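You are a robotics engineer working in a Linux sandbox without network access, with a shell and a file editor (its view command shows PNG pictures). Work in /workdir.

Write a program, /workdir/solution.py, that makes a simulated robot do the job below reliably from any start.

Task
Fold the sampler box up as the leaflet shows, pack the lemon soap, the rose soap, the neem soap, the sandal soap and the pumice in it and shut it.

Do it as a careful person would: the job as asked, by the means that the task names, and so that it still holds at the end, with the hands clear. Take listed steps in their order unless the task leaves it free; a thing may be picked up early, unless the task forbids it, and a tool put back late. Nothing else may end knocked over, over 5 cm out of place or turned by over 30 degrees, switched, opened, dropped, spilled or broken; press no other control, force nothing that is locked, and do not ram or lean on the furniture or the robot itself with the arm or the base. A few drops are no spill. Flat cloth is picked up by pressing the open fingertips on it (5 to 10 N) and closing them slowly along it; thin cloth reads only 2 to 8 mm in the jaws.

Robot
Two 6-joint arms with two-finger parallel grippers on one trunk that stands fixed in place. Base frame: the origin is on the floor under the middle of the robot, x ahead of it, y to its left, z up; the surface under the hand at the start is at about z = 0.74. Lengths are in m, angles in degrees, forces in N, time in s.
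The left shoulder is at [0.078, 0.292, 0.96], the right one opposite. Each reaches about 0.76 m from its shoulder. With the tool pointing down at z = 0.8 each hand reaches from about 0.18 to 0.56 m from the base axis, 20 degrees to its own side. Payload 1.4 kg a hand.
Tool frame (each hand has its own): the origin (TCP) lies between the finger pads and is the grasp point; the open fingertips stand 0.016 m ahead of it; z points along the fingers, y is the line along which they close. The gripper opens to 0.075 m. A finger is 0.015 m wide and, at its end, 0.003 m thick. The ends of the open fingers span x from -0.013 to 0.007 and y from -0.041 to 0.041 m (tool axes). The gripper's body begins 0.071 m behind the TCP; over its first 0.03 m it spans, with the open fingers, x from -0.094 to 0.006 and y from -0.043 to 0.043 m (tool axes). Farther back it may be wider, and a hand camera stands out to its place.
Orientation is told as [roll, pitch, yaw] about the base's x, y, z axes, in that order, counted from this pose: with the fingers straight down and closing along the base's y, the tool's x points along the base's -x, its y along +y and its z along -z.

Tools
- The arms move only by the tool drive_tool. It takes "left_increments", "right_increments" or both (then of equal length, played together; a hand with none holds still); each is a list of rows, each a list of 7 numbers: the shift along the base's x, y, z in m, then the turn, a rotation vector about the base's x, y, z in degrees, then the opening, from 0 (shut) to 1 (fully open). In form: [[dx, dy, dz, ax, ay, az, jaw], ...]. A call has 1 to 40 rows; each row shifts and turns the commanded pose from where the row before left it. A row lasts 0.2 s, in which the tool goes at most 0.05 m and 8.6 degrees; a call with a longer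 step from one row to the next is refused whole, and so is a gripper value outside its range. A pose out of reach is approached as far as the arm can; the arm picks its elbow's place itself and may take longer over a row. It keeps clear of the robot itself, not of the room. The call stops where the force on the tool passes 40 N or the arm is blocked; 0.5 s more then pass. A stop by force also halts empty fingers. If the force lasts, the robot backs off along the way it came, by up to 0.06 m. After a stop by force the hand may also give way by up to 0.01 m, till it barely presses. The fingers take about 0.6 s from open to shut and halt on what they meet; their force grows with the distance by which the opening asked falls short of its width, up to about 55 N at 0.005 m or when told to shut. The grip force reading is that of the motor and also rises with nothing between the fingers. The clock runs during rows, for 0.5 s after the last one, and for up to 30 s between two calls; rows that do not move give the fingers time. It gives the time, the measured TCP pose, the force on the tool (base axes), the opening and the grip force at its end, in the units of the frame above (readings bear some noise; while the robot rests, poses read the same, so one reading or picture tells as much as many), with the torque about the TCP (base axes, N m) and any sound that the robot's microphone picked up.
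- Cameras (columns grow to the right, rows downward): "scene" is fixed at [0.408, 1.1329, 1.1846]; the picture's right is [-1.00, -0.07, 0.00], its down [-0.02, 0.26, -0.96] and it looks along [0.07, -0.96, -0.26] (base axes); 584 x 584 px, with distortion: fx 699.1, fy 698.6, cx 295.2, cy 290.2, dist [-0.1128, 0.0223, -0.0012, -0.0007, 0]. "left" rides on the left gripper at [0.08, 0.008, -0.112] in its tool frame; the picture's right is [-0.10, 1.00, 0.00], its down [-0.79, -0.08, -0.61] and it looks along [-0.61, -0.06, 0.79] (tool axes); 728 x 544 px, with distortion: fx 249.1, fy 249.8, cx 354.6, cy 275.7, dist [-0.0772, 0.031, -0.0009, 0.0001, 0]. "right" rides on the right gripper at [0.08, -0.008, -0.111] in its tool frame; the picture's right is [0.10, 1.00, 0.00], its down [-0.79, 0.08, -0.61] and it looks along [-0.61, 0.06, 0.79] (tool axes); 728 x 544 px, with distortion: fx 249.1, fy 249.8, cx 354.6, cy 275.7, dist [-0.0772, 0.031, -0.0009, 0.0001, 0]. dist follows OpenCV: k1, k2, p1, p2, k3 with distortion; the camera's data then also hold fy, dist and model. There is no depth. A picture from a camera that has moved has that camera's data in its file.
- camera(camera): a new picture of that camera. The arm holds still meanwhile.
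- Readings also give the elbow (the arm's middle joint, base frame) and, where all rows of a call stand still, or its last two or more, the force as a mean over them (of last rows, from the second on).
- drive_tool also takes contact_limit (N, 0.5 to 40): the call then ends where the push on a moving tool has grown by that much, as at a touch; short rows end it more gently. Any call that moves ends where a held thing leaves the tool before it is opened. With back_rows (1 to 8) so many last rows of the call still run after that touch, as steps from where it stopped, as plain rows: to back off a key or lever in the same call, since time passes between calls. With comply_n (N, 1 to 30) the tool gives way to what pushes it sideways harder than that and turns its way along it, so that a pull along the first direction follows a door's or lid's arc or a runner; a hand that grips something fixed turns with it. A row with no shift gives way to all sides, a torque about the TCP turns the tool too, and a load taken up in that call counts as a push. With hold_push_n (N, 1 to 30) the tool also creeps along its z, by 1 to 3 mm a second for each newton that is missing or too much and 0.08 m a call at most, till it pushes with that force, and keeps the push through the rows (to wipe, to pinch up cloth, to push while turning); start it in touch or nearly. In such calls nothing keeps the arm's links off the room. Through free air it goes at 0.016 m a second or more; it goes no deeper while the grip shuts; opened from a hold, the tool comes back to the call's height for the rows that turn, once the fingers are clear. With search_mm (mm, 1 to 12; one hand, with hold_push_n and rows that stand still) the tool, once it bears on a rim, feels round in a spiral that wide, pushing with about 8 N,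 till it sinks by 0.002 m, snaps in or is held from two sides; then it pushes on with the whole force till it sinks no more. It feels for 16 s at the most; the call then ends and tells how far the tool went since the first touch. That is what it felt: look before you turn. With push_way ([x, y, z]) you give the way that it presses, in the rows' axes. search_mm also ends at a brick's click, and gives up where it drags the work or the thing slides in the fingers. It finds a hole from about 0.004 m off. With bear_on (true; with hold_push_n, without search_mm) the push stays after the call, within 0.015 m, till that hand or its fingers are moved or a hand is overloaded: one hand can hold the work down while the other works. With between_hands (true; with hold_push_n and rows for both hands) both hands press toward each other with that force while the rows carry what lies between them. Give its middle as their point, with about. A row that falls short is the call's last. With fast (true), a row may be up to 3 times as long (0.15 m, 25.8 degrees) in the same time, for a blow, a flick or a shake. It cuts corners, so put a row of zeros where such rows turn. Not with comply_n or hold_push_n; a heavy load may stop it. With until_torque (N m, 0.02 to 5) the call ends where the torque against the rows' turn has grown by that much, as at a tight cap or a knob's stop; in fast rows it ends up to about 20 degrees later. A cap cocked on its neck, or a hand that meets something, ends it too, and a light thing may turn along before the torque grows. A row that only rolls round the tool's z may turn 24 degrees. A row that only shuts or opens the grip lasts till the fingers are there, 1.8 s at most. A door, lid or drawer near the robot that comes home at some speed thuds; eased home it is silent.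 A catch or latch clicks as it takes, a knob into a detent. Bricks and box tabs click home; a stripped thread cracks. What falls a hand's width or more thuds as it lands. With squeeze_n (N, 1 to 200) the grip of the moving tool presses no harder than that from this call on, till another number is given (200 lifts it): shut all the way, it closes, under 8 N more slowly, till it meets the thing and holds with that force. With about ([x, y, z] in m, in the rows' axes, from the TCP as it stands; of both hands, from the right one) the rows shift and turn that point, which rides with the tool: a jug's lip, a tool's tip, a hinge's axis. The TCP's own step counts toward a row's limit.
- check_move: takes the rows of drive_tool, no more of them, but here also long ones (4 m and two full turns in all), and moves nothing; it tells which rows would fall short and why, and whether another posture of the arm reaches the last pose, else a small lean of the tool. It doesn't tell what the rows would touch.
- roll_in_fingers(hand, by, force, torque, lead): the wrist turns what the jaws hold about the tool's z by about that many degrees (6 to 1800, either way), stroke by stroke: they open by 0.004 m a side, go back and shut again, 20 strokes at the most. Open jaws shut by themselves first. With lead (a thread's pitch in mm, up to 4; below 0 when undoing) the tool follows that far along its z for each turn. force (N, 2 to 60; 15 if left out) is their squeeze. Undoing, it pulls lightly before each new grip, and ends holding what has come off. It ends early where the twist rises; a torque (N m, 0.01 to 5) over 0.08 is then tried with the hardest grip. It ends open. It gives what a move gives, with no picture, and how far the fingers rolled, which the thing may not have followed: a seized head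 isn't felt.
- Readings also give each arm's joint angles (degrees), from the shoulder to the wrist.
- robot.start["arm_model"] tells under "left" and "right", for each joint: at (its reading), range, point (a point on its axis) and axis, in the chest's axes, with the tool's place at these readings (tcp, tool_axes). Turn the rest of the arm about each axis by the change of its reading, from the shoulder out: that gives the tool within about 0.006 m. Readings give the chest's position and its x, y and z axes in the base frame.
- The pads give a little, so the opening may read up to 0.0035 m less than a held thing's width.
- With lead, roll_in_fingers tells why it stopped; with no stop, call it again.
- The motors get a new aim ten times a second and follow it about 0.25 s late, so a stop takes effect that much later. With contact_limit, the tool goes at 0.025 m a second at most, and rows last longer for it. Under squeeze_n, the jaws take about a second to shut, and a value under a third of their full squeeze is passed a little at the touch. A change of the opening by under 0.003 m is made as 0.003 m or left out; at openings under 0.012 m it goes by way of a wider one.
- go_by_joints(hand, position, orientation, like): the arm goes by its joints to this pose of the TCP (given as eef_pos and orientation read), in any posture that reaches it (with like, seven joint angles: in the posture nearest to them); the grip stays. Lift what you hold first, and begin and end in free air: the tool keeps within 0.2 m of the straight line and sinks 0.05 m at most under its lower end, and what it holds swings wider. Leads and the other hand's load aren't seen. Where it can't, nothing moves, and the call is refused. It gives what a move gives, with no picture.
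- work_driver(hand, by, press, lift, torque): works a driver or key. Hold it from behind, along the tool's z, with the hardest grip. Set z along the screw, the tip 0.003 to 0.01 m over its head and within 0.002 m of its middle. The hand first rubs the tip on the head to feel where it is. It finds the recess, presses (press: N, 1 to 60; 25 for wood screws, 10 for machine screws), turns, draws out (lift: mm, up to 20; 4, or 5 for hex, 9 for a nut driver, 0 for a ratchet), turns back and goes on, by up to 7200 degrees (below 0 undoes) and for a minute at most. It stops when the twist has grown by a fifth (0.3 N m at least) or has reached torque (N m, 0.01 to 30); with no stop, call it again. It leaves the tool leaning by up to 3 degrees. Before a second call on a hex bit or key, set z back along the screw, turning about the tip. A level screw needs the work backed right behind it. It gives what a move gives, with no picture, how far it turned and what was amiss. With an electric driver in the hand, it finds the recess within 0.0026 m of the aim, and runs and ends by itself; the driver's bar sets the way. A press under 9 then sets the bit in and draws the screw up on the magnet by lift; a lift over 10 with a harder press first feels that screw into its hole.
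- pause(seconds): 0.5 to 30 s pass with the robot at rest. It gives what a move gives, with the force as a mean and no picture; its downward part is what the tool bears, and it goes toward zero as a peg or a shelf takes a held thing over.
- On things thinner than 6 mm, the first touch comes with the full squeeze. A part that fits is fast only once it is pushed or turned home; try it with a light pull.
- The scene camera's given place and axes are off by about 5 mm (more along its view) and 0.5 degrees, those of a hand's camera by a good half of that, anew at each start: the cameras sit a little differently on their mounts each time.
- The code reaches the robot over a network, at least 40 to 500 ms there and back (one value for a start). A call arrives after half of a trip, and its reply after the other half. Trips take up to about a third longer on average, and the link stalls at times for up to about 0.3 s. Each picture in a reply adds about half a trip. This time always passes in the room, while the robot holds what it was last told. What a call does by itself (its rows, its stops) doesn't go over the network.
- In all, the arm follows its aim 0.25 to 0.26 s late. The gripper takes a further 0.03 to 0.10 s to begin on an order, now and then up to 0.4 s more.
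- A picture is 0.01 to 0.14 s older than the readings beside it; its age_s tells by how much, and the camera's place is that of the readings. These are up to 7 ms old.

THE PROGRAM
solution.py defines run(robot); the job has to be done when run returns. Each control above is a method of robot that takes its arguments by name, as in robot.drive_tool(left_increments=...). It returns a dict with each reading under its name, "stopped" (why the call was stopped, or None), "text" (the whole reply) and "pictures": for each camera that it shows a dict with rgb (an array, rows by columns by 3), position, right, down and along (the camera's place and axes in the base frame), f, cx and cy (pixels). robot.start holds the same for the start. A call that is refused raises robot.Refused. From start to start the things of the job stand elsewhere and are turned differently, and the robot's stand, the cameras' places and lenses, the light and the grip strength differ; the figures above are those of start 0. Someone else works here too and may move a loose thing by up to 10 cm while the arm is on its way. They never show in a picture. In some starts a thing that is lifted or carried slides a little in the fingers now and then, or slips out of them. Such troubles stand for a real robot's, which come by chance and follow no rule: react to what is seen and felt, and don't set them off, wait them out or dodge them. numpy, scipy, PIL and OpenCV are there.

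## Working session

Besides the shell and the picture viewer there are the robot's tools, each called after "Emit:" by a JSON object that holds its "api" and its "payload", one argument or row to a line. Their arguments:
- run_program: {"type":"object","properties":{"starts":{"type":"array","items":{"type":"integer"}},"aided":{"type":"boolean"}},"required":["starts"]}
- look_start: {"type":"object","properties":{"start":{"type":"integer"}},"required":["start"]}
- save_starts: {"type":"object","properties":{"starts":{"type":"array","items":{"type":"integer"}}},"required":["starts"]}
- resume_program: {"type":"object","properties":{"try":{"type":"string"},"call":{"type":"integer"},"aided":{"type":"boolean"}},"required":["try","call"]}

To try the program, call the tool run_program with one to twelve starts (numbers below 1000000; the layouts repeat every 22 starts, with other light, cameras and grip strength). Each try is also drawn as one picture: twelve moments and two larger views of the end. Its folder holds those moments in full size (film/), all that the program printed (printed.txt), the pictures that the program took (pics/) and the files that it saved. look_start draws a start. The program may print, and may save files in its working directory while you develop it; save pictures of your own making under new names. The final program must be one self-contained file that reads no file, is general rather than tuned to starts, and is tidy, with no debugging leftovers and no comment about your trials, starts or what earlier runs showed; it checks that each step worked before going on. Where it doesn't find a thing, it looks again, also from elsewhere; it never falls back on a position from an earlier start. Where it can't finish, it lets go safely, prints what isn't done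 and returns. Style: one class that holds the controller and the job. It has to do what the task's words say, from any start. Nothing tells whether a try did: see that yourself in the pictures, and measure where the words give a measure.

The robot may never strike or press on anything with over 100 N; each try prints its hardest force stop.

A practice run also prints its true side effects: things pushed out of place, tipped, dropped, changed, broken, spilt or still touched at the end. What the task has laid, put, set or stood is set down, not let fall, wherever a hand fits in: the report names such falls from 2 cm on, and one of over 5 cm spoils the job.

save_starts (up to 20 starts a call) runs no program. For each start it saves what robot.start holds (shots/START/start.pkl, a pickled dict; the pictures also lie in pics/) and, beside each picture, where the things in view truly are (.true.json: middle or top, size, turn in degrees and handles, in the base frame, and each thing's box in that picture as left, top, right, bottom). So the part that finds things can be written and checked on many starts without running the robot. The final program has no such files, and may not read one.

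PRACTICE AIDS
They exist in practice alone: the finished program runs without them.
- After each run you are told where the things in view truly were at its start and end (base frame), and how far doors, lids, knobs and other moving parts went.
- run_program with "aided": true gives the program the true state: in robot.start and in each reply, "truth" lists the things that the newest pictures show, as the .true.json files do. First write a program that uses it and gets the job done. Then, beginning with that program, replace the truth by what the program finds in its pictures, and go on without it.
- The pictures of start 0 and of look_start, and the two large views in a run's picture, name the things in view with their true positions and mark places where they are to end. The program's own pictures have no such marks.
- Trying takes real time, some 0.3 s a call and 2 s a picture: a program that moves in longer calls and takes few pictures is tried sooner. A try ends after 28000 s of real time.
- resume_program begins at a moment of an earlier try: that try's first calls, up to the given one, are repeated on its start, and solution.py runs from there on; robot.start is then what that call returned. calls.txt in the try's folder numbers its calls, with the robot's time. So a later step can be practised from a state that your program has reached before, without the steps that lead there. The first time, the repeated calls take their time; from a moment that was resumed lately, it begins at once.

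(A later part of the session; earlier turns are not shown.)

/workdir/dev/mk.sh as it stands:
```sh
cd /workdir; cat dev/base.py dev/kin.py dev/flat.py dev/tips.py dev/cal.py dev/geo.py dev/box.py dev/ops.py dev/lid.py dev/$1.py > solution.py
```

View /workdir/v/a.png

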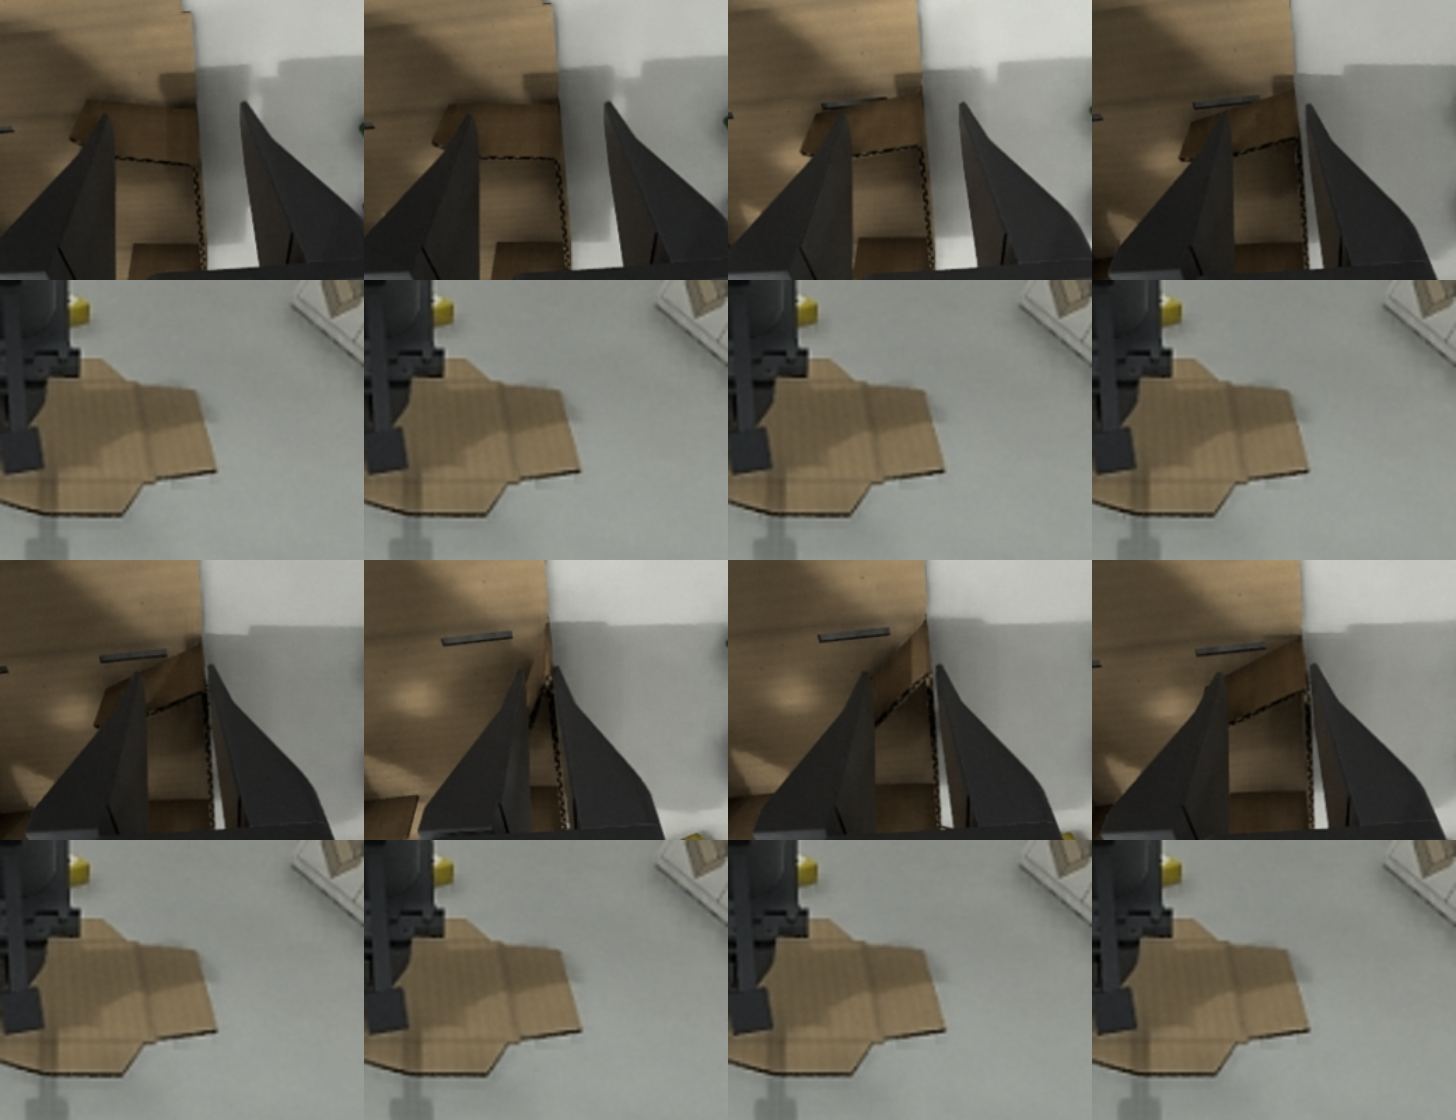

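```bash
cd /workdir && cat mk.sh && wc -l prog/*
```

```text
#!/bin/sh
# mk.sh            -> final solution.py
# mk.sh FILE [run call] -> development build with dev/FILE.py as the experiment
cd /workdir; cat prog/[a-y]_*.py > solution.py
if [ -n "$1" ]; then cat dev/harness.py dev/$1.py >> solution.py
  if [ -n "$2" ]; then echo "RESUME = ('$2', $3)" >> solution.py; else echo "RESUME = None" >> solution.py; fi
fi
python3 -m py_compile solution.py
   321 prog/a_geo.py
   249 prog/b_see.py
   143 prog/c_find.py
   429 prog/d_ctl.py
   349 prog/e_table.py
   214 prog/f_tray.py
   218 prog/g_lid.py
    73 prog/h_job.py
  1996 total
```

```bash
cd /workdir && cat prog/f_tray.py
```

```text
    # ------------------------------------------------------------ the tray

    def hold_down(self, s, u, v, lean=30):
        """Presses the card to the table with a shut hand. Gives its goal as a function of the side force to bear."""
        way = Way(vec(max(u, self.near_edge + 12 - self.origin[0]), s * v, 2), sideways(s, lean), 0, vec(4, 0, 16))
        self.park(-s)
        self.approach(s, shifted(way, z=80))
        self.move({s: [shifted(way, z=18), shifted(way, z=2)]})
        spot = self.aim(s, way)

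        def brace(force=0, down=20):
            return self.pushing(s, spot, (0, force, -down), way.point)

        self.move({s: [brace(-2 * s)]}, step=5)
        self.doubt(1.5, 1)
        return brace

    def unhold(self, s, brace):
        goal = brace(down=0)
        self.move({s: [goal]}, step=6)
        self.move({s: [goal._replace(p=goal.p - 95 * goal.R[:, 2])]})
        self.doubt(4, 3)

    def raise_side(self, s):
        """Pries a side wall up by its edge, folds it far over and lets it spring back to upright."""
        def at(v, z, lean=0, inward=0, up=0):
            return Way(vec(45, s * v, z), upright(s * lean), 0, vec(-2, -s * 2.5, 16), (0, -s * inward, up))

        def edge(a, lean, inward=0, up=0, below=0, r=49):
            c, n = cs(a)
            return at(81.5 + r * c + 1.5 * n, 1.5 + r * n - 1.5 * c - below, lean, inward, up)

        def face(a, force=0):
            return edge(a, 20, force * cs(a)[1], force * cs(a)[0], r=38)

        def by_pad(way):
            return Way(way.place - 75 * EX, upright(s * 4), 75, vec(-2, s * 37.5, 16), way.push)

        self.place_blank()
        brace, start = self.hold_down(-s, -30, 28, 35), self.angle('side', s)
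        self.approach(s, by_pad(at(140, 35)) if start < 7 else at(141, 35 + 49 * cs(start)[1]))
        self.expect(('side', s), 90, 32)
        for end in SIDES:
            self.expect(('ear', s, end), -15, 14)
        if start < 7:
            self.move({s: [by_pad(at(136, 20)), by_pad(at(136, 5))]})
            self.move({s: [by_pad(at(*row)) for row in ((134, -1), (130.5, -1, 0, 2, -7), (130.5, -1, 0, 13, -7))],
                       -s: [brace(), brace(), brace(9 * s)]}, step=3)
            self.move({s: [by_pad(edge(a, 0, 13)) for a in (4, 12, 20, 26, 32)]}, step=1.3)
            away = [by_pad(way) for way in (edge(30, 0, 2), at(130, 20), at(139, 18), at(141, 35))]
            self.move({s: away + [at(141, 35, 10)], -s: [brace()]}, step=8)
        self.move({s: [at(138, 1.5 + 30 * cs(max(0, start - 8))[1], 10)]}, step=10)
        if start < 40:
            self.move({s: [edge(max(7, start), 10, 3, 0, 5)], -s: [brace()]}, step=4)
            path = [edge(a, 10, 8, 1, 5) for a in (10, 20, 30, 40) if a > start]
            self.move({s: path, -s: [brace(6 * s)]}, step=2.5)
            if s * (path[-1].place - self.tip(s, path[-1].point))[1] > 14:
                self.expect(('side', s), 5, 8)
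                raise RuntimeError('the finger slid off the edge')
        over = [(50, 10, 6, 0, 5), (60, 10, 5, 0, 6), (75, 10, 4, 0, 8), (85, 15, 4, 0, 11)]
        over = [edge(*row) for row in over if row[0] > start - 12] + [face(a, 4) for a in (100, 112, 124, 136)]
        self.move({s: over, -s: [brace(3 * s)]}, step=6)
        self.move({s: [face(a, 8) for a in (144, 152, 161)]}, step=3)
        self.pause(8)
        self.move({s: [face(a) for a in (140, 120, 100, 80, 60)] + [at(115, 75, 10)]}, step=15)
        self.unhold(-s, brace)
        self.inspect(s)

    def fold_ear(self, s, end):
        """Sweeps an ear round with one finger, then folds it far over between the fingers and lets it spring back."""
        def sweep(a):
            c, n = cs(a)
            along, outward = vec(end * c, -s * n, 0), vec(end * n, s * c, 0)
            low = np.clip((75 - a) / 45, 0, 1) * (end > 0)
            radius, jaw, force = (38 + 7 * low, 1.8 * a - 80, 2.5) if end > 0 else (33, 0.75 * a + 11, 4.3)
            R, jaw = upright(s * 25 * low), np.clip(jaw, 0, min(58, 132 - 0.7 * a))
            finger = finger_points(jaw, [-s]) @ R.T
            height = 33 - 19 * low - finger[0, 2]
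            touch = foremost(finger[finger[:, 2] + height < 50], -outward)
            place = vec(end * 61, s * 81.5, 0) + radius * along + 1.5 * outward - touch
            return Way(vec(*place[:2], height), R, jaw, TIP, -force * np.clip(0.4 + a / 137, 0, 1) * outward)

        def fork(deep, jaw, force=0):
            return Way(vec(end * (corner - deep), s * (wall - jaw / 2), 33), upright(), jaw, TIP, (-end * force, 0, 0))

        corner, wall = (78, 79.5) if end < 0 else (66, 82)
        self.place_blank()
        brace, start = self.hold_down(-s, *((140, 60) if end < 0 else (-95, 45))), self.angle('ear', s, end)
        path = [sweep(a) for a in range(-60, 121, 15) if a > min(start, 95) - 30]
        self.approach(s, shifted(path[0], 0, s * 10, 72 - path[0].place[2]))
        self.expect(('ear', s, end), 90, 45)
        self.expect(('side', s), 90, 5)
        self.move({s: [shifted(path[0])]})
        self.move({s: path}, step=7)
        self.move({s: [fork(26, 33.6, 3), fork(30, 28.7, 3)]}, step=5)
        deep = corner - end * self.tip(s, TIP)[0]
        self.move({s: [fork(30, 4 + 0.53 * np.clip(deep, 20, 42), 3)]}, step=5)
        self.pause(6)
        self.move({s: [fork(28, 28), fork(20, 38), fork(14, 50)]}, step=12)
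        self.rise(s, 45)
        self.unhold(-s, brace)
        self.inspect(s)

    def grip_side(self, s, stage, u, pitch):
        """Takes the box by a side wall to its place for a stage. Gives the hand's way for tipping it forward."""
        way = Way(vec(u, s * 81.5, 23), upright(0, pitch), 34)
        self.park(-s)
        self.approach(s, shifted(way, z=62))
        self.move({s: [way]})
        self.pinch(s, way)
        self.state[:2], self.state[5] = (self.stage_x(stage, self.work_y), self.work_y), 0
        self.doubt(2, 1)
        self.reframe()
        self.move({s: [way._replace(jaw=0)]}, step=12, swing=4)
        return lambda a, down: on((FRONT_EDGE - Ry(-a) @ FRONT_EDGE, Ry(-a)), way)._replace(jaw=0, push=-down * EZ)

    def pinch(self, s, way):
        self.move({s: [way._replace(jaw=0)]}, squeeze_n=200)
        if not 1.2 < self.width(s) < 6:
            raise RuntimeError('the fingers missed the card')

    def unpinch(self, s, jaw=32):
        """Opens the fingers where they are and draws them back."""
        goal = Goal(*self.read_pose(s), jaw)
        self.move({s: [goal, goal, goal._replace(p=goal.p - 55 * goal.R[:, 2])]}, squeeze_n=200)

    def crease_front(self):
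        """Tips the tray over the front crease, so that the front wall comes back with it and stands off the table."""
        s = -self.far
        tipping = self.grip_side(s, 'front', 0, 17)
        self.expect('front', 24, 12)
        self.move({s: [tipping(a, 5) for a in range(5, 46, 5)]}, step=8)
        self.pause(4)
        self.move({s: [tipping(a, 3) for a in range(40, -1, -5)] + [tipping(0, 10)]}, step=8)
        self.unpinch(s)
        self.doubt(8, 3, 1.5)
        self.inspect(-s)

    def roll_front(self, s):
        """Raises the front wall and rolls its top and the inner wall over the ears, till both are between the fingers."""
        def outside(a, b, c, r):
            ways = [vec(-cs(t)[0], 0, cs(t)[1]) for t in (a, a + b, a + b + c, a + b + c - 90)]
            return vec(-64.5, s * 42, 1.5) + vec(49.1, 6.6, r, 1.5) @ ways, -ways[3]

        def finger(place, jaw=0, push=None, pitch=0):
            return Way(place, sideways(s, 23, pitch), abs(jaw), vec(3, s * jaw / 2, 16), push)

        def lifting(a, force=2.5):
            place, inward = outside(a, 0, 0, 45.8)
            place = np.maximum(place - (4.7, 0, 13), (-999, -999, 2))
            return finger(place, 0, force * inward, -np.clip((a - 30) / 2, 0, 10))

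        def backing(a):
            place, inward = outside(a, 0, 0, -22)
            return finger(place, -66, 2.5 * inward, -28)

        def rolling(b, c, pitch, jaw=None, force=4, a=90):
            place, inward = outside(a, max(b, 0.75 * bend), max(c, 0.25 * bend), 33)
            place = place - 2.5 * EX * (b + c < 85)
            return finger(place, (place[0] + 67.5) / cs(pitch)[0] if jaw is None else jaw, force * inward, pitch)

        front, bend = min(self.angle('front'), 55), min(100, self.angle('top') + self.angle('inner'))
        angles, curled = (front - 7, *np.linspace(front, 60, 4), 70, 80), bend > 62
        if curled:
            path = [backing(a) for a in (front - 15, *angles, 88)]
        else:
            path = [lifting(a) if bend < 20 else rolling(0, 5, -20, 0, 2, a) for a in angles] + [rolling(0, 0, -20, 0, 3)]
        self.approach(s, shifted(path[0], -4, 0, 110 - path[0].place[2]))
        for fold, angle, sigma in (('front', 55, 20), ('top', 45, 20), ('inner', 35, 28)):
            self.expect(fold, angle, sigma)
        self.move({s: [shifted(path[0])]})
        self.move({s: path[1:]}, step=6)
        if not curled:
            rows = (15, 5, -24, 0), (28, 9, -28, 30), (40, 12, -28, 62), (55, 17, -28, 62), (65, 20, -28), (80, 25, -22)
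            self.move({s: [rolling(*row) for row in rows]}, step=4, swing=4)
        self.move({s: [rolling(85, 40, -12, None, 5), rolling(85, 55, 0, None, 0)]}, step=4, swing=4)

    def lock_front(self):
        """One hand pinches the inner wall to the front wall, and the other presses it down till its tabs click home."""
        def jaws(u, z, jaw, down=0):
            return Way(vec(u, s * 42, z), sideways(s, 23), jaw, vec(3, 0, 16), (0, 0, -down))

        s = self.far
        top = Way(vec(-60, -s * 58, 53), upright(-s * 29, 5), 0, vec(-2, -s * 2.5, 16))
        tipping = self.grip_side(-s, 'front', 11, 12)
        self.move({-s: [tipping(0, 15)]}, step=8)
        self.doubt(2, 1)
        self.roll_front(s)
        self.move({s: [jaws(-54, 20, 31), jaws(-54, 11, 31)]}, step=6)
        self.clicks = 0
        for squeeze in (15, 30, 200):
            self.move({s: [jaws(-58, 11, 0)]}, squeeze_n=squeeze)
        if not 6.5 < self.width(s) < 12.5:
            raise RuntimeError('the inner wall has not come down')
        self.move({s: [jaws(-60, 10, 0, 8)]}, step=2)
        for fold, angle, sigma in (('front', 90, 1), ('top', 72, 4), ('inner', 108, 4)):
            self.expect(fold, angle, sigma)
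        self.unpinch(-s)
        self.doubt(2, 1)
        self.approach(-s, backed(top, 60))
        self.move({-s: [backed(top, 20), shifted(top, z=6)]}, step=15)
        for force, jaw, squeeze in ((10, 0, 200), (18, 0, 8), (18, 12.5, 200), (27, 0, 8), (27, 12.5, 200), (10, 0, 15)):
            if self.clicks < 2:
                self.move({-s: [top._replace(push=-force * EZ)]}, step=2)
                self.move({s: [jaws(-60, 10, jaw, 5)]}, squeeze_n=squeeze)
        self.locked = self.clicks > 0
        for fold, home in (('front', 90), ('top', 81), ('inner', 99)):
            self.expect(fold, *((home, 1.5) if self.locked else (60, 18)))
        for fold in [fold for fold in FOLDS if self.locked and fold[0] in ('side', 'ear')]:
            self.expect(fold, 90, 1.5)
        self.move({-s: [top, backed(top, 80)], s: [jaws(-60, 10, 0)]}, squeeze_n=200)
        self.move({s: [jaws(-60, 10, 30), jaws(-60, 10, 30), jaws(-60, 90, 30)]})
        self.doubt(5, 2)
        self.inspect(s)
```

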